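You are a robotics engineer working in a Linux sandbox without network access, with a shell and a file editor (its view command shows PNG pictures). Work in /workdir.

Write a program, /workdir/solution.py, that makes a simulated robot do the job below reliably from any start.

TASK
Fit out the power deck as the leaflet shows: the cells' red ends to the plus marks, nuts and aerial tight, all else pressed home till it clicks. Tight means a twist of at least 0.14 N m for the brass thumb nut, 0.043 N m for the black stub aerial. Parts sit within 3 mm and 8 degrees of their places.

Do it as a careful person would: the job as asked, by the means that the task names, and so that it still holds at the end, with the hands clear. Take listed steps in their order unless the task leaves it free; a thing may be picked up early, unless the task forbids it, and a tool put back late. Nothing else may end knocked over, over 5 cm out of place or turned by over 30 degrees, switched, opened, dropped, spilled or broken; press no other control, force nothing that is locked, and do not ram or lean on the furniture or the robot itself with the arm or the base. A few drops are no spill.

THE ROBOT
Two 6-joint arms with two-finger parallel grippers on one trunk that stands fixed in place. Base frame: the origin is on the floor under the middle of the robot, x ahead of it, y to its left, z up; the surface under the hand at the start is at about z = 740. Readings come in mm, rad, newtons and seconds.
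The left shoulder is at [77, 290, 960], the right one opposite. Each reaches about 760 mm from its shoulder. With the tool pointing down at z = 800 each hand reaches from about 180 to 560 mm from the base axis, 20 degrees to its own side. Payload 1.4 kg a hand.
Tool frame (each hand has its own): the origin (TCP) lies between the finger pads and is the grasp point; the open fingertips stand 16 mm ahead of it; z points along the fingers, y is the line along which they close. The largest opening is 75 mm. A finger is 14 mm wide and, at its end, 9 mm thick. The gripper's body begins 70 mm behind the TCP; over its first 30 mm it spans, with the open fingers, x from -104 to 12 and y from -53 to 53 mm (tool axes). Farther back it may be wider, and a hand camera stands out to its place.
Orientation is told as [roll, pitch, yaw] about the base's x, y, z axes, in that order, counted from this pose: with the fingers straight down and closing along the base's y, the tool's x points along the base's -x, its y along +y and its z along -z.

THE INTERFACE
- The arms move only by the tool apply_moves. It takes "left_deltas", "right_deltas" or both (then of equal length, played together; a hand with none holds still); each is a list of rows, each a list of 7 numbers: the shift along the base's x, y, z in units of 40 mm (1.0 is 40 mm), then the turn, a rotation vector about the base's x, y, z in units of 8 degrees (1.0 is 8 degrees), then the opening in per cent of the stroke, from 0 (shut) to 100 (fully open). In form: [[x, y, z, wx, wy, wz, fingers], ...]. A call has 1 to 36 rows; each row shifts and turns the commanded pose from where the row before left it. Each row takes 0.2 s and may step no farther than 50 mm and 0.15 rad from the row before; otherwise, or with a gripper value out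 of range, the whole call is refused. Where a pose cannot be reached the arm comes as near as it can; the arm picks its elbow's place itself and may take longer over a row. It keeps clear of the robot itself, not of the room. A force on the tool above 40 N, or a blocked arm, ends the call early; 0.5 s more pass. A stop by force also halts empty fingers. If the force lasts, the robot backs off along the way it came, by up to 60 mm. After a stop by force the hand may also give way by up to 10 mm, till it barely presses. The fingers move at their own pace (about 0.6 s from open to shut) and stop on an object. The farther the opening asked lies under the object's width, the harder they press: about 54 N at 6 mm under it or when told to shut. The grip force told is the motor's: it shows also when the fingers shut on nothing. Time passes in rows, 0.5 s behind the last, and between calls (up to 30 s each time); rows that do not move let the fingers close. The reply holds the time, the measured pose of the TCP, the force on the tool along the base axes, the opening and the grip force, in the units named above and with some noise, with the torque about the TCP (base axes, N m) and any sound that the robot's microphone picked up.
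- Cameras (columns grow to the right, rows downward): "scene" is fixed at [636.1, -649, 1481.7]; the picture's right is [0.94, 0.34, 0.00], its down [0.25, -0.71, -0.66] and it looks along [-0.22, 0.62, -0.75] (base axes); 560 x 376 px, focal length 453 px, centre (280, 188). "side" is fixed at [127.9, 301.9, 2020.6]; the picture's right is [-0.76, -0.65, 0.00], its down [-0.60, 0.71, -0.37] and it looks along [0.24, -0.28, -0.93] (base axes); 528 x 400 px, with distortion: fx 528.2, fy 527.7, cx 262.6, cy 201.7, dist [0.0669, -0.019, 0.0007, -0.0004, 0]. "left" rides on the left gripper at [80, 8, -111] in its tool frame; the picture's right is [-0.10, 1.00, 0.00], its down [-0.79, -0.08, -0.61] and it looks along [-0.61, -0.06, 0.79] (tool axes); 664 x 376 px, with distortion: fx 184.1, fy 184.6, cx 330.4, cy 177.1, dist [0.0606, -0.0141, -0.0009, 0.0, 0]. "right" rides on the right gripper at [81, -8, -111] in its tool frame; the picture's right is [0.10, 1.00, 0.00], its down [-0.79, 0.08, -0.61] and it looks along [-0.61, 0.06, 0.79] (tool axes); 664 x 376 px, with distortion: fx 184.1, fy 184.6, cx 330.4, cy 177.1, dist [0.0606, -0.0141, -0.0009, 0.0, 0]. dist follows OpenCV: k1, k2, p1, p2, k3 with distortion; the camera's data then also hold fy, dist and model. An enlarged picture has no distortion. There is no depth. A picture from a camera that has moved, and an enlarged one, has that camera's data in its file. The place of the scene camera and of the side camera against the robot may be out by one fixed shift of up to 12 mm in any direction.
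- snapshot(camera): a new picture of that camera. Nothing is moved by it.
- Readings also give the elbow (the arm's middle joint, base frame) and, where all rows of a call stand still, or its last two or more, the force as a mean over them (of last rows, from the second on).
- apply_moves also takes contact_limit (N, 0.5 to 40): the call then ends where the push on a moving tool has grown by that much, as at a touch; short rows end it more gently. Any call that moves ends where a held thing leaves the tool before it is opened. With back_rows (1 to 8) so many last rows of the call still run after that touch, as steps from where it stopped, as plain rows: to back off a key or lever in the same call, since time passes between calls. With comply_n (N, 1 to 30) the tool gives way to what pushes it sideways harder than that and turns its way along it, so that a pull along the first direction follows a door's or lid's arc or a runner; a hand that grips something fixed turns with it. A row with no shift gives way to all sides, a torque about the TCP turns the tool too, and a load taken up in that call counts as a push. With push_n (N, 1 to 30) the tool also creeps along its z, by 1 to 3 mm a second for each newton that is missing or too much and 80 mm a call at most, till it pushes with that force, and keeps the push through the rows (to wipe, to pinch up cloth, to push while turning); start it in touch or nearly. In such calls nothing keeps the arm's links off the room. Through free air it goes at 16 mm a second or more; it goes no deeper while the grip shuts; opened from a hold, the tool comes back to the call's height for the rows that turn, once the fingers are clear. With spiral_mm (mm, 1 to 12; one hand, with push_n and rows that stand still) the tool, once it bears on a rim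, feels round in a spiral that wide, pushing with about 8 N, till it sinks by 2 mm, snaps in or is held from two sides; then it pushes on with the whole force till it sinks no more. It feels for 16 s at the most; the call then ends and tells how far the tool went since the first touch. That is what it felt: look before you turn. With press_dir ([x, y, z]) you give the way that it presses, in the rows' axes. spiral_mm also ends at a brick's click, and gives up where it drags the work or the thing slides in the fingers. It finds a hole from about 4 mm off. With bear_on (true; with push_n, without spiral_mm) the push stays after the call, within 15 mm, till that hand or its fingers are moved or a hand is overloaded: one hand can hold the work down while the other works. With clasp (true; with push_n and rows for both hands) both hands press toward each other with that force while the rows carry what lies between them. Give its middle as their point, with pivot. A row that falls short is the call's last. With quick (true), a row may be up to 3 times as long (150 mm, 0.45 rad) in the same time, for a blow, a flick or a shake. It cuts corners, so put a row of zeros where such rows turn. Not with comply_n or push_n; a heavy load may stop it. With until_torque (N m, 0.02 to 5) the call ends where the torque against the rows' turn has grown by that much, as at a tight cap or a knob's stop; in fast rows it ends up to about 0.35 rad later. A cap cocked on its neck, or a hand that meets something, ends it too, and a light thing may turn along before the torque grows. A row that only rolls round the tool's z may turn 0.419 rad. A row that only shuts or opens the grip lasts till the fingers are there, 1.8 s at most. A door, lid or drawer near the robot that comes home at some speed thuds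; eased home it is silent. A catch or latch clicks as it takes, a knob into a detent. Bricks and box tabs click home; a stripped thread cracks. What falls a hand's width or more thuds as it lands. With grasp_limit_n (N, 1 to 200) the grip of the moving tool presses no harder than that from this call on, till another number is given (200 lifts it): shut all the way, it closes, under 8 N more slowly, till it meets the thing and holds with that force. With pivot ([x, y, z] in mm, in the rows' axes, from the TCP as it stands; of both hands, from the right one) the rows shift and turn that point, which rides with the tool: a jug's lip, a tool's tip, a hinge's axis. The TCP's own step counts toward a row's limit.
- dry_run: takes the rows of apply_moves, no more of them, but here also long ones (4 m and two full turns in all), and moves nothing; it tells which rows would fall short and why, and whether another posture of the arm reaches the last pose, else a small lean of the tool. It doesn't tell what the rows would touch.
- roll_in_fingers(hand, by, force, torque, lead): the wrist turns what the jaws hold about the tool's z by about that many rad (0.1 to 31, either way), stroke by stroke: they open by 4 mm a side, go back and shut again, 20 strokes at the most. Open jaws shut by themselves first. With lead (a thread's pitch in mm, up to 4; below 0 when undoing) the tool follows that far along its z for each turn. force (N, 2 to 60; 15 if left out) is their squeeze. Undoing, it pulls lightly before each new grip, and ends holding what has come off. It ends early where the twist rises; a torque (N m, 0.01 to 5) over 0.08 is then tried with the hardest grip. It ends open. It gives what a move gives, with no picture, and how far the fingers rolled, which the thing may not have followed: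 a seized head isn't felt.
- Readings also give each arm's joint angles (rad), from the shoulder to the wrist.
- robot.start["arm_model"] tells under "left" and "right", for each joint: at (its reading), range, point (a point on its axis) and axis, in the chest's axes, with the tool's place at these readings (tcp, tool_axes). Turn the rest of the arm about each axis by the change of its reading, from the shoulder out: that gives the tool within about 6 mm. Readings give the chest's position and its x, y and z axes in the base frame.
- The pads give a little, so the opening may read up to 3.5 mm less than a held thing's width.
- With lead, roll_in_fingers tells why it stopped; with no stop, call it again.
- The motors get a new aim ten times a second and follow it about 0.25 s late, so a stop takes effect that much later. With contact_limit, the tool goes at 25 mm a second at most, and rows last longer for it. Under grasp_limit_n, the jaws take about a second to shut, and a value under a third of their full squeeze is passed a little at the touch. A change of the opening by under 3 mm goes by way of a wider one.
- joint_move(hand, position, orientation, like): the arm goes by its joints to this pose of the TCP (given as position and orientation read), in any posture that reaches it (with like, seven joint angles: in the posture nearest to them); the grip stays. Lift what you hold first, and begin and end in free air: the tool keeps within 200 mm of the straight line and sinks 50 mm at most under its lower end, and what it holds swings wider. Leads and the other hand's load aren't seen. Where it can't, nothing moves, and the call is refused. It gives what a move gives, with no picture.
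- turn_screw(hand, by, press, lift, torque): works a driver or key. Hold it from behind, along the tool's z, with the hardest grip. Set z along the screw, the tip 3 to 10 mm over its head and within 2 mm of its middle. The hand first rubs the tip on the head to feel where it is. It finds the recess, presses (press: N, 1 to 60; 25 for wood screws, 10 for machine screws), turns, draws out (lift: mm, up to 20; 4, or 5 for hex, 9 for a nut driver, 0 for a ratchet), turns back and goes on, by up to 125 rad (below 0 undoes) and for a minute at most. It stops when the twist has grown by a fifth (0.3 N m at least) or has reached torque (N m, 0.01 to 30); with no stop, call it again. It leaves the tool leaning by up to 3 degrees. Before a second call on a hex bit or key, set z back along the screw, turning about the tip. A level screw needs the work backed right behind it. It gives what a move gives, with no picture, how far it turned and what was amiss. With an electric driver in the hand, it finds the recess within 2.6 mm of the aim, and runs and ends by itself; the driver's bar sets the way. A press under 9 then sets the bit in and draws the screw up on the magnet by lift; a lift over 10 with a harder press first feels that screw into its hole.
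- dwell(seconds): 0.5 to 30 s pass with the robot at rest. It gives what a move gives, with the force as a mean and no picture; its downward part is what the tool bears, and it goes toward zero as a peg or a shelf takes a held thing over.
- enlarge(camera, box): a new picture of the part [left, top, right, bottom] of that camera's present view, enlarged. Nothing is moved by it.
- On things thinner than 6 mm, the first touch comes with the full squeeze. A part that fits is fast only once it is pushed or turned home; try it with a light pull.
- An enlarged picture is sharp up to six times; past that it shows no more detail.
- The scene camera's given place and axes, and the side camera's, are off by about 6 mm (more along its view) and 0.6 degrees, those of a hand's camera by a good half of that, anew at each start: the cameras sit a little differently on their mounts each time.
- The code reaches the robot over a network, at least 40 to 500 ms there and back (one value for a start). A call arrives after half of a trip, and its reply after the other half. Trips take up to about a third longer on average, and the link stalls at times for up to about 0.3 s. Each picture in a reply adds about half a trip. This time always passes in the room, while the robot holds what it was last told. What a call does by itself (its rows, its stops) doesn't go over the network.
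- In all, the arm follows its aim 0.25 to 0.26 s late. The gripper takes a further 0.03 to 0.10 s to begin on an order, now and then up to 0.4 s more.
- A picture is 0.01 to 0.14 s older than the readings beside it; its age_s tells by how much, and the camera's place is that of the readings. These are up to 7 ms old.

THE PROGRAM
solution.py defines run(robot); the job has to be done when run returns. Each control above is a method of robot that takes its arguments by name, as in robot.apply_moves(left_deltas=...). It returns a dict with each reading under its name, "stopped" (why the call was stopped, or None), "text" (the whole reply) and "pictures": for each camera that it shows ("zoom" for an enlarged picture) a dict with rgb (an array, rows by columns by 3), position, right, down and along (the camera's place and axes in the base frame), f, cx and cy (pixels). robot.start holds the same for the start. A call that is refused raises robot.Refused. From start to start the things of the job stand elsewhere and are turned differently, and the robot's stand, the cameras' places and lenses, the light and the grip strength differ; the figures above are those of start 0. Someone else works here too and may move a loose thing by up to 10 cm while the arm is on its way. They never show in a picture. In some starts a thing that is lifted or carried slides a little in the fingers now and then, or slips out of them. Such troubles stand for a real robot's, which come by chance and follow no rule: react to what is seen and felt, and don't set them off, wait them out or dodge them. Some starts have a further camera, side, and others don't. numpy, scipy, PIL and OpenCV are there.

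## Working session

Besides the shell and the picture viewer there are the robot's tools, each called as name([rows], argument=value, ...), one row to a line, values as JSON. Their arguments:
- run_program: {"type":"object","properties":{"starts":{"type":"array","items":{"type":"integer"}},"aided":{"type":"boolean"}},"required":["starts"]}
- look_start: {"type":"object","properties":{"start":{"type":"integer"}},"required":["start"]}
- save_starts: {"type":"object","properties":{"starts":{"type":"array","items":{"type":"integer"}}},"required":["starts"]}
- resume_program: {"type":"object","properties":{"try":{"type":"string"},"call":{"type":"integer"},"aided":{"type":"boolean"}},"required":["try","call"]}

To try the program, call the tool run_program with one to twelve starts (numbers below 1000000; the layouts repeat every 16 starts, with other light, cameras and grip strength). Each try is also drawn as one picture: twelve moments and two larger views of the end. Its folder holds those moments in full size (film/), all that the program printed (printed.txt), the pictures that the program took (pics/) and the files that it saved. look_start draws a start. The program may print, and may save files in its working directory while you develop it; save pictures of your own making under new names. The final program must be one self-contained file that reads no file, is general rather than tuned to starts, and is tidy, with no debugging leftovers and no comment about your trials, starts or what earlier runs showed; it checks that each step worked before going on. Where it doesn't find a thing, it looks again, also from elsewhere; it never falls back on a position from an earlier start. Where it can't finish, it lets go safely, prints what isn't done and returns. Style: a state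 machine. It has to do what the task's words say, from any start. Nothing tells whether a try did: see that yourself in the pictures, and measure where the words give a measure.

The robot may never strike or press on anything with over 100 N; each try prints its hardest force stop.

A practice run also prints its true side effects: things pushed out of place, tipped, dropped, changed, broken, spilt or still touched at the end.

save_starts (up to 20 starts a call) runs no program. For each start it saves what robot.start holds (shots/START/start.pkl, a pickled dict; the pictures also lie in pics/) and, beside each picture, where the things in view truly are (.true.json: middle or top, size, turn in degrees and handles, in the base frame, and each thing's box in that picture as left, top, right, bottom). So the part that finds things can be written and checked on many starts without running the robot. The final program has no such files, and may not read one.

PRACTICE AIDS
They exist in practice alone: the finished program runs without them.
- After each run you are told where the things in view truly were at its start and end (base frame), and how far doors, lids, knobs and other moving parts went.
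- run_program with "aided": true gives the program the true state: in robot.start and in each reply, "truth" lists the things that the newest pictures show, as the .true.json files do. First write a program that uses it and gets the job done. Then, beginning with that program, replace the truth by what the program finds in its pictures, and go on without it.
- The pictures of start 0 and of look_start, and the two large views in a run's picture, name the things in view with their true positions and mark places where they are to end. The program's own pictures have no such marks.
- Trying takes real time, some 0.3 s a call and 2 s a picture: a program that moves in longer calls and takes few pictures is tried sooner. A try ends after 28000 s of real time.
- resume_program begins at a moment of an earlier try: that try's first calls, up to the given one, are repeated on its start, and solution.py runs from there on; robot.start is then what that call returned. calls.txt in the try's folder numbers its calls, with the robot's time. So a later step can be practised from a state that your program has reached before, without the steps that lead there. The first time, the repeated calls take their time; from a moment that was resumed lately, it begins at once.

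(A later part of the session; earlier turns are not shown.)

```bash
cd /workdir && cat src/a_geom.py src/c_shapes.py src/e_kit.py
```

```text
import functools
import itertools
import math

import cv2
import numpy as np
from scipy import ndimage, spatial
from scipy.spatial.transform import Rotation

# ---------------------------------------------------------------------------
# Geometry: poses are 4 x 4 matrices, lengths are in mm, angles in rad
# ---------------------------------------------------------------------------

TABLE_Z = 740.0
DEG = math.pi / 180
DOWN = np.array([0.0, 0.0, -1.0])
TOOL_DOWN = np.diag([-1.0, 1.0, -1.0])


def rot(vector):
    """The matrix of a rotation vector."""
    angle = math.hypot(*vector) or 1e-12
    x, y, z = (float(part) / angle for part in vector)
    s, c = math.sin(angle), math.cos(angle)
    return np.outer([x, y, z], [x - c * x, y - c * y, z - c * z]) + [[c, -s * z, s * y], [s * z, c, -s * x], [-s * y, s * x, c]]


def rotvec(matrix):
    return Rotation.from_matrix(matrix[:3, :3]).as_rotvec()


def rot_x(a):
    return rot([a, 0, 0])


def rot_y(a):
    return rot([0, a, 0])


def rot_z(a):
    return rot([0, 0, a])


def pose(place=(0, 0, 0), turn=None):
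    out = np.eye(4)
    out[:3, 3] = place
    if turn is not None:
        out[:3, :3] = turn
    return out


def inv(p):
    return np.linalg.inv(p)


def apply(p, points):
    return np.asarray(points, float) @ p[:3, :3].T + p[:3, 3]


def shifted(p, by):
    out = p.copy()
    out[:3, 3] += by
    return out


def twist(x):
    """The pose of a shift x[:3] and a rotation vector x[3:6]."""
    return pose(x[:3], rot(x[3:6]))


def untwist(p):
    return np.r_[p[:3, 3], rotvec(p)]


def difference(a, b):
    """Shift and rotation vector, in base axes, that lead from pose a to pose b."""
    return np.r_[b[:3, 3] - a[:3, 3], rotvec(b[:3, :3] @ a[:3, :3].T)]


def apart(a, b):
    """How far two poses are from each other, a turn counting as at 100 mm from its axis."""
    return norm(difference(a, b) * [1, 1, 1, 100, 100, 100])


def moved(p, by):
    return pose(p[:3, 3] + by[:3], rot(by[3:6]) @ p[:3, :3])


def motion_at(lever):
    """The matrix that carries a small shift and turn over to a point `lever` away."""
    out = np.eye(6)
    out[:3, 3:] = np.cross(np.eye(3), lever).T
    return out


def yaw_of(p):
    return math.atan2(p[1, 0], p[0, 0])


def level(p, z):
    """The upright pose at height z that is nearest to p."""
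    return pose([*p[:2, 3], z], rot_z(yaw_of(p)))


def at_height(p, camera, z):
    """The pose slid along a camera's line of sight to height z."""
    ray = p[:3, 3] - camera[:3, 3]
    return shifted(p, ray * (z - p[2, 3]) / ray[2])


def norm(v):
    return float(np.linalg.norm(v))


def unit(v):
    return np.asarray(v, float) / norm(v)


def eased(rows):
    """Shares of a way, row by row, that start and end gently."""
    return (1 - np.cos(np.arange(1, rows + 1) * math.pi / rows)) / 2


def turned_about(point, turn):
    return pose(point - turn @ point, turn)


def tool_pose(position, orientation):
    return pose(position, Rotation.from_euler('xyz', orientation).as_matrix() @ TOOL_DOWN)


# ---------------------------------------------------------------------------
# Shapes: things are made of convex solids whose edges may be rounded
# ---------------------------------------------------------------------------

PALETTE = np.array([(215, 212, 200), (230, 230, 235), (180, 185, 195), (88, 95, 110), (55, 58, 68), (36, 37, 42),
                    (200, 165, 65), (205, 165, 30), (190, 50, 55), (215, 115, 45), (30, 115, 75), (55, 150, 165),
                    (45, 85, 195), (110, 50, 150), (160, 125, 85)])
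(CREAM, WHITE, STEEL, GREY, SLATE, BLACK,
 BRASS, YELLOW, RED, ORANGE, GREEN, TEAL,
 BLUE, PURPLE, WOOD) = range(len(PALETTE))


class Solid:
    """The hull of two rings of corners, grown all round by `rounding`."""

    def __init__(self, lower, upper, colour, rounding=0.0, smooth=False, trust=1.0, crease=0.4):
        self.rings = np.array([lower, upper], float)
        if self.normals()[-1] @ (self.rings[1].mean(0) - self.rings[0].mean(0)) < 0:
            self.rings = self.rings[:, ::-1]
        self.colour, self.rounding, self.smooth = colour, rounding, smooth
        self.trust, self.crease = trust, crease

    def placed(self, where):
        return Solid(*apply(where, self.rings), self.colour, self.rounding, self.smooth, self.trust, self.crease)

    def normals(self):
        """Outward normals of the sides, then of the lower and the upper end."""
        lower, upper = self.rings
        ahead, above = np.roll(lower, -1, 0), np.roll(upper, -1, 0)
        sides = np.cross(above - lower, upper - ahead)
        ends = [np.cross(ring - ring[0], np.roll(ring, -1, 0) - ring[0]).sum(0) for ring in self.rings]
        normals = np.vstack([sides, -ends[0], ends[1]])
        return normals / np.linalg.norm(normals, axis=1, keepdims=True)

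    def faces(self):
        lower, upper = self.rings
        return [*np.stack([lower, np.roll(lower, -1, 0), np.roll(upper, -1, 0), upper], 1), lower, upper]


def box(x, y, width, depth, z0, z1, colour, rounding=0.0, **look):
    corners = np.array([[-1, -1], [1, -1], [1, 1], [-1, 1]]) * [width / 2 - rounding, depth / 2 - rounding] + [x, y]
    return Solid(*(np.c_[corners, np.full(4, z)] for z in (z0 + rounding, z1 - rounding)), colour, rounding, **look)


def cylinder(x, y, diameter, z0, z1, colour, rounding=0.0, top=None, sides=24, **look):
    angles = np.arange(sides) * 2 * math.pi / sides
    circle = np.c_[np.cos(angles), np.sin(angles)] / math.cos(math.pi / sides) ** 0.6
    rings = [np.c_[circle * (d / 2 - rounding) + [x, y], np.full(sides, z)]
             for d, z in ((diameter, z0 + rounding), (top or diameter, z1 - rounding))]
    return Solid(*rings, colour, rounding, smooth=True, **look)


def socket(x, y, width, depth, z0, z1, colour, wall=2.5, lead=1.2, **look):
    """Four walls round a hole, bevelled at its mouth."""
    section = [(0, z0), (0, z1), (wall - lead, z1), (wall, z1 - lead), (wall, z0)]
    mitres = [[(x + i * (width / 2 - inset), y + j * (depth / 2 - inset), z) for inset, z in section]
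              for i, j in ((-1, -1), (1, -1), (1, 1), (-1, 1))]
    return [Solid(mitres[k - 1], mitres[k], colour, **look) for k in range(4)]


def patch(x, y, width, depth, z, colour, trust=1.0):
    """A flat mark on a level face."""
    return box(x, y, width, depth, z, z + 0.02, colour, trust=trust, crease=0)


def spot(x, y, diameter, z, colour, trust=1.0):
    """A round mark or hole on a level face."""
    return cylinder(x, y, diameter, z, z + 0.02, colour, trust=trust, crease=0)


class Shape:
    """Solids in one frame, with points along their edges to be matched against pictures."""

    def __init__(self, solids, spacing=1.2, counts=None):
        self.solids = solids
        self.corners = np.vstack([s.rings.reshape(-1, 3) for s in solids])
        self.colours = np.array([s.colour for s in solids])
        edges, planes, self.first_plane = [], [], []
        for index, solid in enumerate(solids):
            normals, (lower, upper) = solid.normals(), solid.rings
            n, sides = len(lower), normals[:-2]
            for a, b, other, crease in ((lower, np.roll(lower, -1, 0), normals[[-2] * n], solid.crease),
                                        (upper, np.roll(upper, -1, 0), normals[[-1] * n], solid.crease),
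                                        (lower, upper, np.roll(sides, 1, 0), 0 if solid.smooth else solid.crease)):
                edges.append(np.c_[a, b, sides, other, np.tile([solid.rounding, solid.trust, crease, index], (n, 1))])
            anchors = np.vstack([lower, lower[:1], upper[:1]])
            self.first_plane.append(sum(map(len, planes)))
            planes.append(np.c_[normals, (normals * anchors).sum(1) + 0.55 * solid.rounding - 0.06])
        edges, self.planes = np.vstack(edges), np.vstack(planes)
        lengths = np.linalg.norm(edges[:, 3:6] - edges[:, :3], axis=1)
        self.counts = np.diff(np.round(np.r_[0, np.cumsum(lengths)] / spacing)).astype(int) if counts is None else counts
        which = np.repeat(np.arange(len(edges)), self.counts)
        along = (np.arange(len(which)) - (np.cumsum(self.counts) - self.counts)[which] + 0.5) / self.counts[which]
        e = edges[which]
        self.points = e[:, :3] + (e[:, 3:6] - e[:, :3]) * along[:, None]
        self.tangents = (e[:, 3:6] - e[:, :3]) / lengths[which, None]
        self.face_a, self.face_b = e[:, 6:9], e[:, 9:12]
        self.rounding, self.trust, self.crease = e[:, 12:15].T
        self.owner = e[:, 15].astype(int)

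    def cloud(self):
        """Points all over the shape, for keeping clear of it."""
        size = np.ptp(self.corners, axis=0)
        top, _ = self.surface_from(self.corners.mean(0) + [0, 0, 2000], int(size[0] * size[1] / 14))
        return np.vstack([(self.points + self.rounding[:, None] * (self.face_a + self.face_b) / 2)[::2], top])

    def edges_from(self, eye):
        """Every edge point as it shows from `eye`, its outward direction and its weight (0 if it faces away)."""
        view = eye - self.points
        sees_a, sees_b = (self.face_a * view).sum(1) > 0, (self.face_b * view).sum(1) > 0
        middle = self.face_a + self.face_b
        middle /= np.linalg.norm(middle, axis=1, keepdims=True)
        outward = np.cross(self.tangents, view)
        outward /= np.linalg.norm(outward, axis=1, keepdims=True) * np.where((outward * middle).sum(1) < 0, -1, 1)[:, None]
        outline = sees_a != sees_b
        points = self.points + self.rounding[:, None] * np.where(outline[:, None], outward, middle)
        return points, outward, self.trust * np.where(outline, 1.0, self.crease * sees_a), outline

    def crossings(self, origins, directions, grow=0.0):
        """Where rays enter and leave each solid, in lengths of their direction vectors."""
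        normals = self.planes[:, :3].T.astype(np.float32)
        room = (self.planes[:, 3] + grow).astype(np.float32) - origins.astype(np.float32) @ normals
        speed = directions.astype(np.float32) @ normals
        speed[speed == 0] = 1e-9
        when = room / speed
        return (np.maximum.reduceat(np.where(speed < 0, when, -np.inf), self.first_plane, axis=1),
                np.minimum.reduceat(np.where(speed > 0, when, np.inf), self.first_plane, axis=1))

    def surface_from(self, eye, count):
        """Points scattered over what shows from `eye`, and the solids that they lie on."""
        low, high = self.corners.min(0), self.corners.max(0)
        rays = low + (high - low) * (np.arange(3 * count)[:, None] * [0.8191725, 0.6710436, 0.5497005] % 1) - eye
        enter, leave = self.crossings(eye[None], rays, 0.08)
        enter = np.where(enter < leave, enter, np.inf)
        hit = np.resize(np.flatnonzero(np.isfinite(enter.min(1))), count)
        return eye + rays[hit] * enter[hit].min(1, keepdims=True), enter[hit].argmin(1)

    def hides(self, points, eye, grow=0.0):
        enter, leave = self.crossings(points, eye - points, grow)
        return ((enter < leave) & (leave > 0.001) & (enter < 1)).any(1)

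    def distance(self, points):
        """About how far each point lies outside the shape; negative inside."""
        outside = self.planes.astype(np.float32) @ np.vstack([points.T, -np.ones(len(points))]).astype(np.float32)
        return np.min([part.max(0) for part in np.split(outside, self.first_plane[1:])], axis=0)


# ---------------------------------------------------------------------------
# The kit. Each part's frame has its origin under its middle and lies parallel
# to the deck's once the part is seated. The deck's origin is on its plate,
# with x toward the arming socket and y toward the board's side.
# ---------------------------------------------------------------------------

DECK_Z = TABLE_Z + 9


def deck_solids():
    faint = dict(rounding=0.4, trust=0.45)
    solids = [box(0, 0, 220, 100, -5, 0, CREAM, 0.4), box(0, 0, 256, 110, -9, -5, SLATE, **faint)]
    for s in (1, -1):
        solids += [box(0, s * 52.8, 24, 5.2, -5, 3.2, SLATE, **faint), box(s * 112.8, 0, 5.2, 16, -5, 3.2, SLATE, **faint),
                   spot(s * 122, 0, 7, -4.3, STEEL, 0.3), patch(-23, s * 17, 9, 9, 0.05, RED),
                   box(-88, s * 39.7, 15.4, 15.4, 0, 23.3, CREAM, **faint), box(-66, s * 17, 56, 10, 0, 4.3, CREAM, **faint),
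                   cylinder(-88, s * 39.7, 3.8, 21.3, 29.1, BRASS, 1.2, sides=12, crease=0)]
        for t in (1, -1):
            solids += [box(t * 103.8, s * 52.8, 14.5, 5.2, -5, 3.2, SLATE, **faint),
                       box(t * 112.8, s * 45.8, 5.2, 19.2, -5, 3.2, SLATE, **faint),
                       box(-66 + t * 35.05, s * 17, 3.3, 18, 0, 19.8, CREAM, **faint)]
            solids += [box(-66 + t * 24, s * 17 + u * 10.9, 5.8, 2.9, 0, 16, CREAM, **faint) for u in (1, -1)]
    solids += [cylinder(x, y, 8, 0, 8, CREAM, sides=16, **faint) for x, y in ((-6, 41), (46, 41), (98, 41), (46, 0))]
    for x in (-6, 98):
        solids += [cylinder(x, 0, 10, 0, 8, CREAM, sides=16, **faint), cylinder(x, 0, 4.8, 8, 16.5, STEEL, sides=12, **faint)]
    solids += [cylinder(x, -33, 3.8, -1, 5.7, BRASS, 1.0, sides=12, crease=0) for x in (20, 40)]
    return solids + socket(74, -33, 19.35, 12.35, 0, 7, YELLOW, 2.3, 1.0)


def board_solids():
    solids = [box(0, 0, 119.9, 57.9, 0, 1.7, GREEN), cylinder(52, 18, 7.7, 1.7, 10.5, SLATE, 0.4, sides=16)]
    solids += [spot(x, -19, 6, 1.7, SLATE) for x in (-52, 52)]
    for x, y, width, depth in ((-44, 14, 15.7, 21.7), (-14, 14, 15.7, 21.7), (26, 14, 27.3, 17.3), (22, -17, 17.3, 15.3)):
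        solids += socket(x, y, width, depth, 1.7, 8.75, BLACK, 2.3, 1.15)
    for x, colour in ((-26, RED), (-4, BLUE)):
        solids += socket(x, -16, 7.8, 20.8, 1.7, 8.7, colour, 2.8, 1.5)
    return solids


def nut_solids():
    return [cylinder(0, 0, 22.2, 9.3, 17.7, BRASS, 0.4, sides=32), cylinder(0, 0, 10.8, 0, 9.8, BRASS, 0.4),
            spot(0, 0, 5.8, 17.7, BLACK, 0.7)]


def cell_solids():
    lying = pose([0, 0, 9], rot_y(90 * DEG))
    return [s.placed(lying) for s in (cylinder(0, 0, 18, -32.4, 30.6, TEAL, 0.4, sides=32),
                                      cylinder(0, 0, 18.1, 19.4, 30.5, RED, sides=32, crease=1),
                                      cylinder(0, 0, 6, 29.6, 32.4, STEEL, sides=12, trust=0.3))]


def clamp_solids():
    return [box(0, 0, 16, 94, 0, 10.6, ORANGE, 0.7)]


def charger_solids():
    return [box(0, 0, 22, 12, 0, 7.4, BLACK), box(0, 0, 31.8, 21.9, 7.4, 8.8, GREEN),
            box(9.45, 0, 14.7, 13.9, 8.8, 16.1, STEEL, 0.6), box(-8, 0, 10, 10, 8.8, 15.5, SLATE, 1.5)]


def driver_solids():
    return [box(0, 0, 10, 16, 0, 7.4, BLACK), box(0, 0, 16, 21.9, 7.4, 8.8, PURPLE),
            box(0, 0, 13.9, 13.9, 8.8, 9.6, STEEL, trust=0.4),
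            *[box(i * 3.2, 0, 1.1, 13.9, 9.3, 19.9, STEEL, trust=0.6) for i in range(-2, 3)]]


def relay_solids():
    return [box(0, 0, 12, 10, 0, 7.5, BLACK), box(0, 0, 17.8, 15.8, 7.2, 25, BLACK, 0.9)]


def fuse_solids(colour):
    return [box(0, 0, 5.4, 18.9, 7.5, 19.9, colour, 0.6), *[box(0, y, 0.8, 5, 0, 7.8, STEEL) for y in (-4.75, 4.75)]]


def receiver_solids():
    return [box(0, 0, 35.65, 21.8, 0, 14.95, GREY, 1.6), cylinder(8.9, 0, 5.75, 14, 19.9, BRASS, 0.7, sides=16),
            patch(-7.9, 0, 15.85, 13.85, 15, WHITE)]


def link_solids():
    around, rings = np.arange(8) * math.pi / 4, []
    for a, z in [(0, 20.2), *[(a, 27.1) for a in np.linspace(0, math.pi, 7)], (math.pi, 20.2)]:
        radius = 4.6 + 1.8 * np.cos(around)
        rings.append(np.c_[radius * math.cos(a), 1.8 * np.sin(around), z + radius * math.sin(a)])
    return [box(0, 0, 14.15, 7.1, 0, 7.6, YELLOW), box(0, 0, 19.1, 12, 7.3, 21, YELLOW, 1.0),
            *[Solid(a, b, RED, smooth=True, trust=0.4, crease=0) for a, b in zip(rings, rings[1:])]]


def aerial_solids():
    return [cylinder(0, 0, 14.4, 0, 8.5, BRASS, 0.3, crease=0.6), cylinder(0, 0, 13.8, 8.5, 22.8, BLACK, crease=0),
            cylinder(0, 0, 13.8, 22.8, 31.3, BLACK, top=5.3, crease=0),
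            cylinder(0, 0, 5.6, 30.3, 62.6, BLACK, 0.6, top=4.65, sides=12, crease=0)]


def stand_solids():
    return [box(0, 0, 124, 63.5, 0, 8, GREY), *[patch(x, 0, 2, 15, 8, BLACK) for x in (20, 48)],
            *[box(x, y, 6, 3, 8, 12, GREY, trust=0.4) for x in (-50, -6) for y in (-27.8, -8.1, 8.1, 27.8)]]


def rest_solids():
    return [box(x, 0, 8, 64, 0, 10, WOOD) for x in (-36, 36)]


def finger_solids(gap, sections, rounding=0.0):
    """Both fingers in the tool's frame, from sections (z, front x, back x, inner y, outer y)."""
    solids = []
    for s in (1, -1):
        rings = [[(x, s * (gap / 2 + y), z) for x, y in ((back, inner), (front, inner), (front, outer), (back, outer))]
                 for z, front, back, inner, outer in sections]
        solids += [Solid(a, b, SLATE, rounding, crease=0) for a, b in zip(rings, rings[1:])]
    return solids


def fingertips(gap):
    """The ends of the fingers, exactly as they show."""
    shape = Shape(finger_solids(gap, [(15.1, 6.1, -4.45, 0.8, 2.27), (-4, 6.15, -22.3, 1.0, 5.63)], 0.85), 0.35)
    shape.trust *= shape.points[:, 2] > -2.5
    return shape


@functools.lru_cache(None)
def hand_in_view(gap):
    """What of the gripper is in its own camera's way."""
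    sections = (16, 7, -5.3, 0, 3.1), (-13, 7.2, -31, 0.2, 8), (-48, 8.3, -61.2, 2, 21), (-64, 9, -102, 2, 23)
    return Shape(finger_solids(gap, sections) + [box(-46, 0, 116, 110, -105, -64, SLATE), box(-44, 0, 70, 80, -210, -100, SLATE)], 50)


@functools.lru_cache(None)
def gripper(gap):
    """The room taken by the fingers, the gripper's body, the wrist and the camera on its rod."""
    sections = (16, 7, -7, 0, 9), (-13, 7.5, -31, 0.2, 9.5), (-48, 10, -63, 2, 23), (-62, 12, -104, 2, 26)
    camera = box(0, 0, 28, 46, -28, 1, SLATE).placed(pose([80, 0, -111], rot_y(-37.5 * DEG)))
    return Shape(finger_solids(gap, sections) + [box(-46, 0, 122, 114, -105, -62, SLATE), box(-44, 0, 76, 86, -210, -100, SLATE),
                                                 box(35, 0, 100, 34, -150, -124, SLATE), camera], 50)


class Kind:
    """A kind of thing: its shape, how it lies about, where the fingers can pinch it and how it goes in.

    `fold` is how often a turn about z brings it back to itself (0: always). A pinch is the axis along which the
    fingers close, and the middle and size of the box that they close on. Above `floor` a seated part is free to grip.
    It meets its guides `entry` mm above its seat and is surely in them below `caught`. It is pressed home at `button`.
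    """

    def __init__(self, name, solids, fold, pinches=(), floor=0.0, entry=7.0, caught=None, button=None, thread=None,
                 lying=None, raised=0.0):
        self.name, self.shape, self.fold, self.thread = name, Shape(solids, 0.8), fold, thread
        self.floor, self.entry, self.caught = floor, entry, caught or entry - 2.7
        self.pinches = [(axis, np.array(middle, float), np.array(size, float)) for axis, middle, size in pinches]
        low, high = self.shape.corners.min(0), self.shape.corners.max(0)
        self.middle, self.radius, self.top = (low + high) / 2, norm(high - low) / 2, high[2]
        self.button = button or (0, 0, self.top)
        self.bounds = box(*self.middle[:2], *(high - low)[:2], low[2], high[2], GREY)
        self.symmetries = [pose(turn=rot_z(k * 2 * math.pi / (fold or 24))) for k in range(fold or 24)]
        self.usual = self.posture(np.eye(3) if lying is None else lying, raised)
        self.at_rest = self.posture(np.eye(3)) if raised else self.usual

    @property
    def clicks(self):
        return self is not BOARD and not self.thread

    def lowest(self, where):
        return min(apply(where, solid.rings)[..., 2].min() - solid.rounding for solid in self.shape.solids)

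    def posture(self, turn, raised=0.0):
        rest = pose(-turn @ self.middle, turn)
        rest[2, 3] += raised - self.lowest(rest)
        fold = self.fold if abs(turn[2, 2]) > 0.99 else 1
        count = math.ceil(max(24, 1.25 * self.radius) / fold) if fold else 1
        return Posture(self.shape, rest, np.arange(count) * 2 * math.pi / count / (fold or 1))

    def postures(self):
        """The ways in which the part can come to rest on the table, the proper one first."""
        points = [solid.rings.reshape(-1, 3) for solid in self.shape.solids]
        centre = np.average([p.mean(0) for p in points], axis=0, weights=[spatial.ConvexHull(p).volume for p in points])
        faces = spatial.ConvexHull(self.shape.corners - centre).equations
        faces = faces[np.argsort(-faces[:, 3])]
        stable = ((faces[:, :3] * -faces[:, 3:]) @ faces[:, :3].T + faces[:, 3] < 1e-3).all(1) & (faces[:, 3] > 2.2 * faces[0, 3])
        found = [self.at_rest]
        for up in -faces[stable & (self is not CELL), :3]:
            up = up if self.fold else np.array([norm(up[:2]), 0, up[2]])
            if all(other.rest[2, :3] @ turn[:3, :3] @ up < math.cos(12 * DEG) for other in found for turn in self.symmetries):
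                found.append(self.posture(rot_y(-math.acos(np.clip(up[2], -1, 1))) @ rot_z(-math.atan2(up[1], up[0]))))
        return found


class Thread:
    """How a part is screwed down: the width that the fingers close on, their squeeze in newtons as the threads meet
    and for the last turn, and the twist in N m that is asked for."""

    def __init__(self, width, starting_grip, final_grip, tight):
        self.width, self.starting_grip, self.final_grip, self.tight = width, starting_grip, final_grip, tight


class Seat:
    """Where a part belongs: on the deck itself, or on the part in another seat. `beside` is a free spot as high."""

    def __init__(self, kind, place, on=None, beside=(0, 0, 0)):
        self.kind, self.pose, self.on, self.beside = kind, pose(place), on, beside


X, Y = 0, 1
DECK = Kind('deck', deck_solids(), 1)
STAND = Kind('stand', stand_solids(), 1)
STAND_BASE = Shape(stand_solids()[:1])
REST = Kind('board rest', rest_solids(), 2)
BOARD = Kind('board', board_solids(), 1, [(Y, (22, -1, 5.2), (17, 47.3, 7)), (X, (-29, 14, 5.2), (45.7, 21, 7))], 1.7, 8.5, 2.5,
             button=(-4, -16, 8.7), raised=10)
NUT = Kind('thumb nut', nut_solids(), 0, [(Y, (0, 0, 13.5), (5, 22.2, 8.4))], 10.3, 6.8, 5.5, thread=Thread(22.2, 12, 200, 0.14))
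CELL = Kind('cell', cell_solids(), 1, [(Y, (0, 0, 9), (16, 18, 9))], 2, 15.5)
CLAMP = Kind('clamp', clamp_solids(), 2, [(X, (0, 0, 5.3), (16, 16, 10))], 0.5, 5.8)
CHARGER = Kind('charger', charger_solids(), 1, [(Y, (7, 0, 12.4), (10, 13.9, 7)), (X, (1.9, 0, 12.2), (29.8, 9, 6.4))], 8.8)
DRIVER = Kind('driver', driver_solids(), 2, [(axis, (0, 0, 14.6), (13.9, 13.9, 10.5)) for axis in (X, Y)], 8.8)
RELAY = Kind('relay', relay_solids(), 2, [(axis, (0, 0, 16), (17.8, 15.8, 17)) for axis in (X, Y)], 8)
FUSES = RED_FUSE, BLUE_FUSE = [
    Kind(name, fuse_solids(colour), 2, [(Y, (0, 0, 13.7), (5.4, 18.9, 12.4))], 4, lying=rot_y(90 * DEG))
    for name, colour in (('red fuse', RED), ('blue fuse', BLUE))]
RECEIVER = Kind('receiver', receiver_solids(), 1, [(Y, (0, 0, 8.5), (16, 21.8, 11)), (X, (0, 0, 8.5), (35.7, 16, 11))], 3, 5.7,
                button=(-9, 0, 15))
LINK = Kind('arming link', link_solids(), 2, [(axis, (0, 0, 14), (19.1, 12, 12)) for axis in (Y, X)], 7.5)
AERIAL = Kind('aerial', aerial_solids(), 0, [(Y, (0, 0, 15), (4, 13.8, 14))], 8.5, 5, 3.8, thread=Thread(13.8, 8, 38, 0.043))

# The leaflet, step by step
BOARD_SEAT, RECEIVER_SEAT = Seat(BOARD, (46, 19, 8)), Seat(RECEIVER, (30, -33, 0))
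LEAFLET = [[BOARD_SEAT],
           [Seat(NUT, (-6, 0, 9.7), beside=(12.5, 0, 0)), Seat(NUT, (98, 0, 9.7), beside=(-12.5, 0, 0))],
           [Seat(CELL, (-66, 17, 4.3)), Seat(CELL, (-66, -17, 4.3))],
           [Seat(CLAMP, (-88, 0, 23.3))],
           [Seat(CHARGER, (26, 14, 1.7), BOARD_SEAT), *[Seat(DRIVER, (x, 14, 1.7), BOARD_SEAT) for x in (-44, -14)]],
           [Seat(BLUE_FUSE, (-4, -16, 1.7), BOARD_SEAT), Seat(RED_FUSE, (-26, -16, 1.7), BOARD_SEAT),
            Seat(RELAY, (22, -17, 1.7), BOARD_SEAT)],
           [RECEIVER_SEAT],
           [Seat(LINK, (74, -33, 0)), Seat(AERIAL, (9, 0, 15.1), RECEIVER_SEAT, beside=(-17, 0, 0))]]
SEATS = [seat for step in LEAFLET for seat in step]
KINDS = list(dict.fromkeys(seat.kind for seat in SEATS))

# Upright faces of the jig that a fuse's blades can be pushed against: x points out of each
WALLS = [pose(place, rot_z(facing * DEG)) for z in (-3, -1.2) for s in (1, -1) for place, facing in (
    *[((x, s * 55.4, z), s * 90) for x in (-106, 0, 106)], *[((s * 115.4, y, z), 90 - s * 90) for y in (-45.8, 45.8)])]
```

```bash
cd /workdir && cat src/d_vision.py
```

```text
# ---------------------------------------------------------------------------
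# Vision: fitting shapes to the edges in a picture
# ---------------------------------------------------------------------------

class Picture:
    """An undistorted picture and its pinhole camera."""

    def __init__(self, data, balance=1.0):
        self.rgb = np.ascontiguousarray(data['rgb'] * balance, np.float32)
        self.f, self.centre = float(data['f']), np.array([data['cx'], data['cy']], float) - 0.5
        axes = Rotation.from_matrix(np.array([data['right'], data['down'], data['along']]).T).as_matrix()
        self.told = pose(data['position'], axes)
        self.size = np.array(self.rgb.shape[1::-1])
        self.soft = cv2.GaussianBlur(self.rgb, (0, 0), 0.7)

    def pixels(self, points):
        """Where points given in the camera's frame show."""
        return points[..., :2] / np.maximum(points[..., 2:], 1.0) * self.f + self.centre

    def rays(self, pixels):
        pixels = np.asarray(pixels, float)
        return np.concatenate([(pixels - self.centre) / self.f, np.ones(pixels.shape[:-1] + (1,))], -1)

    def contains(self, pixels, border=0):
        return ((pixels >= border) & (pixels <= self.size - 1 - border)).all(-1)

    def painted(self, things):
        """The colour of what these (shape, pose, margin) show at each pixel, or -1; higher solids hide lower ones."""
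        colours = np.full(self.size[::-1], -1, np.int8)
        for shape, where, margin in things:
            for solid in sorted(shape.solids, key=lambda solid: solid.rings[..., 2].max()):
                seen = apply(where, solid.rings.reshape(-1, 3))
                if seen[:, 2].max() > 20:
                    hull = cv2.convexHull(np.clip(np.round(self.pixels(seen)), -2e4, 2e4).astype(np.int32))
                    rim = max(1, round(2 * (margin + solid.rounding) * self.f / seen[:, 2].max()))
                    cv2.fillConvexPoly(colours, hull, solid.colour)
                    cv2.polylines(colours, [hull], True, solid.colour, rim)
        return colours

    def covered(self, things):
        return self.painted(things) >= 0

    def sample(self, pixels):
        grid = np.ascontiguousarray(pixels, np.float32)
        return cv2.remap(self.soft, grid, None, cv2.INTER_LINEAR, borderMode=cv2.BORDER_REPLICATE)


class Outline:
    """The edge points of a shape that show in a picture; `blockers` are (shape, pose, margin) in the camera's frame."""

    def __init__(self, picture, shape, where, blockers=(), most=900, border=3):
        eye = inv(where)[:3, 3]
        points, outward, weight, is_outline = shape.edges_from(eye)
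        seen = apply(where, points)
        end_on = np.abs((shape.tangents * (points - eye)).sum(1)) > 0.97 * np.linalg.norm(points - eye, axis=1)
        index = np.flatnonzero((weight > 0) & ~end_on & (seen[:, 2] > 20) & picture.contains(picture.pixels(seen), border))
        if len(index) > 2 * most:
            index = index[np.linspace(0, len(index) - 1, 2 * most).astype(int)]
        index = index[~shape.hides(points[index], eye)]
        for other, place, margin in blockers:
            into = inv(place)
            index = index[~other.hides(apply(into, seen[index]), into[:3, 3], margin)]
        self.picture, self.index = picture, index
        self.points, self.outward, self.tangents = points[index], outward[index], shape.tangents[index]
        self.weight, self.is_outline = weight[index], is_outline[index]

    def __len__(self):
        return len(self.index)

    def project(self, where):
        """The points in the camera's frame, their pixels and the edges' outward normals in the picture."""
        seen = apply(where, self.points)
        pixels = self.picture.pixels(seen)
        along = self.picture.pixels(seen + 0.1 * self.tangents @ where[:3, :3].T) - pixels
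        normals = np.c_[along[:, 1], -along[:, 0]] / np.linalg.norm(along, axis=1, keepdims=True)
        across = self.picture.pixels(seen + 0.1 * self.outward @ where[:3, :3].T) - pixels
        return seen, pixels, normals * np.where((normals * across).sum(1) < 0, -1, 1)[:, None]


def edge_candidates(picture, pixels, normals, reach, keep=3):
    """The strongest colour steps across each edge point: their offsets in pixels and their strengths."""
    steps = np.arange(-reach - 2, reach + 3)
    line = pixels[:, None] + steps[:, None] * normals[:, None]
    along = np.c_[-normals[:, 1], normals[:, 0]][:, None]
    profile = sum(picture.sample(line + k * along) for k in (-2, 0, 2)) / 3
    slope = np.linalg.norm(profile[:, 2:] - profile[:, :-2], axis=2) / 2
    before, here, after = slope[:, :-2], slope[:, 1:-1], slope[:, 2:]
    peaks = np.where((here >= before) & (here > after), here, 0)
    best = np.argsort(-peaks, axis=1)[:, :keep]
    before, here, after, strength = (np.take_along_axis(a, best, 1) for a in (before, here, after, peaks))
    return best - reach + np.clip((after - before) / np.maximum(2 * (2 * here - before - after), 1e-6), -0.5, 0.5), strength


def edge_jacobian(picture, seen, normals, pivot):
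    """How the edge points move along their normals as the shape shifts and turns about `pivot`."""
    depth = seen[:, 2:]
    shift = picture.f / depth * np.c_[normals, -(normals * seen[:, :2]).sum(1, keepdims=True) / depth]
    return np.c_[shift, np.cross(seen - pivot, shift)]


def spread(axes, shift, turn):
    """Information matrix of a pose known to within `shift` mm and `turn` degrees along the given axes."""
    both = np.kron(np.eye(2), axes[:3, :3])
    return both @ np.diag(1 / np.r_[np.ones(3) * shift, np.ones(3) * turn * DEG] ** 2) @ both.T


class Fit:
    """A shape's pose in the camera's frame, drawn from `guess` to the picture's edges and held by a prior."""

    def __init__(self, picture, shape, guess, prior, information, blockers=(), reaches=(8, 4, 3), most=900):
        self.pose, self.score, self.support, self.count, self.evidence = guess, 0.0, 0.0, 0, np.zeros((6, 6))
        for reach in reaches:
            self.outline = outline = Outline(picture, shape, self.pose, blockers, most)
            if len(outline) < 12:
                return
            _, pixels, normals = outline.project(self.pose)
            offsets, strength = edge_candidates(picture, pixels, normals, reach)
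            targets = (pixels * normals).sum(1, keepdims=True) + offsets
            sure = strength ** 2 / (strength ** 2 + 5.0 ** 2)
            sure *= np.sqrt(strength / np.maximum(strength.max(1, keepdims=True), 1e-6))
            for width in np.geomspace(reach * 0.6, max(0.9, reach * 0.2), 5):
                seen = apply(self.pose, outline.points)
                errors = targets - (picture.pixels(seen) * normals).sum(1, keepdims=True)
                belief = sure / (1 + (errors / width) ** 2) ** 2
                pick = belief.argmax(1)[:, None]
                error, belief = np.take_along_axis(errors, pick, 1)[:, 0], np.take_along_axis(belief, pick, 1)[:, 0]
                jacobian = edge_jacobian(picture, seen, normals, self.pose[:3, 3])
                noise = 0.6 ** 2 + (0.22 * picture.f / seen[:, 2]) ** 2
                weights = belief * outline.weight / noise
                # Glare and blur make a whole outline swell or shrink, which must not be taken for nearness.
                swell = weights * outline.is_outline
                weighted = jacobian.T * weights - np.outer(swell @ jacobian, swell) / (swell.sum() + 5 / noise.mean())
                self.evidence = weighted @ jacobian
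                pull = weighted @ error + information @ difference(self.pose, prior)
                self.pose = moved(self.pose, np.linalg.solve(self.evidence + information, pull))
        self.error, self.belief, self.count = error, belief, len(outline)
        matched = (np.abs(errors) < 1.5) & (strength > 3.0)
        self.score = float(np.average(matched.any(1), weights=outline.weight))
        self.support = outline.weight.sum() * (self.score - 0.4)

    def doubt(self, shift, turn):
        """The covariance of what the picture alone says, with so much added for errors common to all its edges."""
        lever = motion_at(-self.pose[:3, :3] @ self.outline.points.mean(0))
        common = lever @ np.linalg.inv(spread(np.eye(4), shift, turn)) @ lever.T
        return np.linalg.inv(self.evidence + spread(np.eye(4), 100, 60)) + common


def colour_bins(rgb):
    return np.clip(rgb, 0, 255).astype(int) // 8 @ [1024, 32, 1]


def colour_density(rgb, blur):
    counts = np.bincount(colour_bins(rgb).ravel(), minlength=32 ** 3).reshape(32, 32, 32)
    return ndimage.gaussian_filter(counts / counts.sum(), blur).ravel().astype(np.float32)


def appearances(colour, metal, glare=0.2, glare_level=50):
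    """How likely a surface is to show in each colour, given shade, a share of glare and the camera's cast."""
    chance, n = np.random.default_rng(0), 40000
    shade = np.exp(chance.normal(-0.2, 0.65, (n, 1)) if metal else chance.normal(0, 0.42, (n, 1)))
    sheen = chance.exponential(np.where(chance.random((n, 1)) < (0.5 if metal else glare), glare_level, 4))
    return colour_density((np.array(colour) * shade + sheen) * chance.normal(1, 0.07, (n, 3)), 0.8)


APPEARANCES = np.array([appearances(colour, k in (BRASS, STEEL)) for k, colour in enumerate(PALETTE)])
POSSIBLE = (APPEARANCES > 2e-5) | (np.array([appearances(colour, False, 1.0, 90) for colour in PALETTE]) > 1e-5)


def disc(radius):
    return cv2.getStructuringElement(cv2.MORPH_ELLIPSE, (2 * round(radius) + 1,) * 2)


def grown(mask, radius):
    return cv2.dilate(mask.astype(np.uint8), disc(radius)) > 0


def strange(picture, shape, where):
    """A mask of the patches where a shape should show, but something of another colour does."""
    painted, scale = picture.painted([(shape, where, 0)]), picture.f / norm(where[:3, 3])
    odd, bins = painted >= 0, colour_bins(picture.soft)
    for colour in np.unique(painted[odd]):
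        odd &= ~(grown(painted == colour, 1.5 * scale) & POSSIBLE[colour][bins])
    return grown(cv2.erode(odd.astype(np.uint8), disc(2 * scale)), 6 * scale)


class Cues:
    """Maps of a shrunken picture: where it shows an edge of each direction, and each colour of the kit."""

    DIRECTIONS = 12

    def __init__(self, picture, shrink, reach, hidden=False):
        self.picture, self.shrink, self.reach = picture, shrink, reach
        small = cv2.resize(picture.rgb, None, fx=1 / shrink, fy=1 / shrink, interpolation=cv2.INTER_AREA)
        free = cv2.resize(np.zeros(picture.size[::-1], np.uint8) | hidden, small.shape[1::-1]) == 0
        self.common = colour_density(small[free], 1.0) * 0.5 + 1e-5
        colours = self.likeness(np.arange(len(PALETTE))[:, None, None], small)
        small = cv2.GaussianBlur(small, (0, 0), 0.7)
        gx, gy = (cv2.Sobel(small, cv2.CV_32F, *order, scale=1 / 8) for order in ((1, 0), (0, 1)))
        xx, xy, yy = (gx * gx).sum(2), (gx * gy).sum(2), (gy * gy).sum(2)
        edges = []
        for angle in np.arange(self.DIRECTIONS) * math.pi / self.DIRECTIONS:
            c, s = math.cos(angle), math.sin(angle)
            across = np.maximum(c * c * xx + 2 * c * s * xy + s * s * yy, 0)
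            edges.append((across / (xx + yy + 1e-3)) ** 4 * np.sqrt(across / (across + 12.0 ** 2)))
        maps = np.where(free, np.concatenate([edges, colours]), np.float32(0.12))
        maps = np.pad(maps, [(0, 0), *[(2 * reach + 1,) * 2] * 2], constant_values=0.12)
        self.windows = np.lib.stride_tricks.sliding_window_view(maps, (2 * reach + 1,) * 2, axis=(1, 2))

    def likeness(self, colours, rgb):
        """How much more these pixels look like the given colours of the kit than like the picture at large."""
        likely = APPEARANCES[colours, colour_bins(rgb)]
        return likely / (likely + self.common[colour_bins(rgb)])

    def gather(self, pixels, channels):
        spots = np.round((pixels + 0.5) / self.shrink - 0.5).astype(int) + self.reach + 1
        spots = np.clip(spots, 0, np.array(self.windows.shape[2:0:-1]) - 1)
        return self.windows[channels, spots[..., 1], spots[..., 0]]

    def edge_match(self, pixels, normals):
        """For each shift within reach, the mean response at these edge points."""
        ways = np.round(np.arctan2(normals[..., 1], normals[..., 0]) / math.pi * self.DIRECTIONS).astype(int)
        return self.gather(pixels, ways % self.DIRECTIONS).mean(-3)

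    def colour_match(self, pixels, colours):
        return self.gather(pixels, self.DIRECTIONS + colours).mean(-3)


def by_weight(weights, count):
    """Indices spread evenly over the weights."""
    return np.searchsorted(np.cumsum(weights), (np.arange(count) + 0.5) / count * weights.sum())


def swung(picture, where, shift):
    """The pose turned about the camera so that the picture's middle shifts by so many pixels."""
    a, b = unit(picture.rays(picture.size / 2)), unit(picture.rays(picture.size / 2 + shift))
    return pose(turn=rot(np.cross(a, b))) @ where


def search(picture, shape, guesses, radius, blockers=(), keep=3, shrink=2):
    """The best matches of a shape's edges within `radius` pixels of the guessed poses, best first."""
    cues, found = Cues(picture, shrink, int(radius / shrink)), []
    for guess in guesses:
        outline = Outline(picture, shape, guess, blockers, most=200)
        if len(outline) < 12:
            continue
        _, pixels, normals = outline.project(guess)
        chosen = by_weight(outline.weight, 150)
        scores = cues.edge_match(pixels[chosen], normals[chosen])
        for _ in range(2):
            _, score, _, at = cv2.minMaxLoc(scores)
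            found.append((score, swung(picture, guess, (np.array(at) - cues.reach) * shrink)))
            cv2.circle(scores, at, 4, 0, -1)
    found.sort(key=lambda item: -item[0])
    return [where for _, where in found[:keep]]


def locate(picture, shape, guess, covariance, blockers=(), good=0.75):
    """Fit a shape whose pose in the camera's frame is known to within a covariance, searching till the fit is good."""
    outline, information = Outline(picture, shape, guess, blockers, most=200), np.linalg.inv(covariance)
    doubt, chance, fits = 0.0, np.random.default_rng(0), []
    if len(outline) >= 12:
        seen, _, normals = outline.project(guess)
        jacobian = edge_jacobian(picture, seen, normals, guess[:3, 3])
        doubt = math.sqrt(np.percentile((jacobian @ covariance * jacobian).sum(1), 80))
    if doubt <= 3:
        return Fit(picture, shape, guess, guess, information, blockers, (8, 5, 3))
    best, middle = None, outline.points.mean(0)
    for scale in (1.3, 0.7, 2.0, 0.7):
        about = best.pose if scale < 1 else guess
        starts = [about]
        for change in chance.multivariate_normal(np.zeros(6), scale ** 2 * covariance, 40 if doubt > 9 else 12):
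            other = moved(about, change)
            starts.append(swung(picture, other, picture.pixels(apply(about, middle)) - picture.pixels(apply(other, middle))))
        starts = search(picture, shape, starts, min(2.7 * scale * doubt, 150), blockers, keep=4, shrink=3 if doubt > 9 else 2)
        fits += [Fit(picture, shape, start, guess, information, blockers, (14, 9, 6, 4, 3)) for start in starts or [guess]]
        best = max(fits, key=lambda fit: fit.score)
        if best.score > good:
            break
    return best


def white_balance(picture, shape, where):
    """Gains that take the camera's colour cast off the cream parts of a shape."""
    surface, solids = shape.surface_from(inv(where)[:3, 3], 400)
    pixels = picture.pixels(apply(where, surface))
    rgb = picture.sample(pixels[None])[0][picture.contains(pixels) & (shape.colours[solids] == CREAM)]
    rgb = rgb[(rgb.max(1) < 245) & (rgb.min(1) > 110)]
    if len(rgb) < 15:
        return np.ones(3)
    gains = np.median(PALETTE[CREAM] / rgb * rgb.mean(1, keepdims=True), axis=0)
    return gains / gains.mean()


class Posture:
    """One way in which a shape can rest on the table, with templates to find it by."""

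    def __init__(self, shape, rest, turns):
        self.shape, self.rest, self.turns, self.templates = shape, rest, np.asarray(turns), {}
        self.height = apply(rest, shape.corners)[:, 2].max()

    def seen_from(self, elevation):
        """Edge points, their tangents, surface points and their colours at each turn, for an eye toward +x."""
        if elevation not in self.templates:
            shape, rows, views = self.shape, [], {}
            for turn in self.turns:
                near = round(turn / 0.26)
                if near not in views:
                    eye = apply(inv(self.rest) @ pose(turn=rot_z(-0.26 * near) @ rot_y(-elevation)), [350, 0, 0])
                    points, _, weight, _ = shape.edges_from(eye)
                    edge = by_weight(weight, 250)
                    edge = edge[~shape.hides(points[edge], eye)]
                    edge = edge[by_weight(np.ones(len(edge)), 56)]
                    surface, solids = shape.surface_from(eye, 40)
                    views[near] = points[edge], points[edge] + 0.1 * shape.tangents[edge], surface, shape.colours[solids]
                where = pose(turn=rot_z(turn)) @ self.rest
                rows.append([*(apply(where, points) for points in views[near][:3]), views[near][3]])
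            self.templates[elevation] = [np.array(column) for column in zip(*rows)]
        return self.templates[elevation]

    def match(self, cues, camera, pixel):
        """The best score and pose of this posture round a pixel."""
        picture = cues.picture
        place = ground(picture, camera, pixel, TABLE_Z + self.height / 2) - [0, 0, self.height / 2]
        eye = unit(camera[:3, 3] - place)
        facing = rot_z(math.atan2(eye[1], eye[0]))
        *points, colours = self.seen_from(round(math.asin(eye[2]) / 0.17) * 0.17)
        edge, ahead, surface = (picture.pixels(apply(inv(camera) @ pose(place, facing), p)) for p in points)
        scores = cues.colour_match(surface, colours)
        if scores.max() < 0.3:
            return 0.0, None
        scores *= cues.edge_match(edge, (ahead - edge)[..., ::-1] * [1, -1])
        turn, row, column = np.unravel_index(scores.argmax(), scores.shape)
        pixel = pixel + (np.array([column, row]) - cues.reach) * cues.shrink
        place = ground(picture, camera, pixel, TABLE_Z + self.height / 2) - [0, 0, self.height / 2]
        return float(scores.max()), pose(place, facing @ rot_z(self.turns[turn])) @ self.rest


def ground(picture, camera, pixels, z=TABLE_Z):
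    """Where the rays through pixels come down to a height."""
    rays = picture.rays(pixels) @ camera[:3, :3].T
    return camera[:3, 3] + rays * (z - camera[2, 3]) / np.minimum(rays[..., 2:], -1e-3)
```

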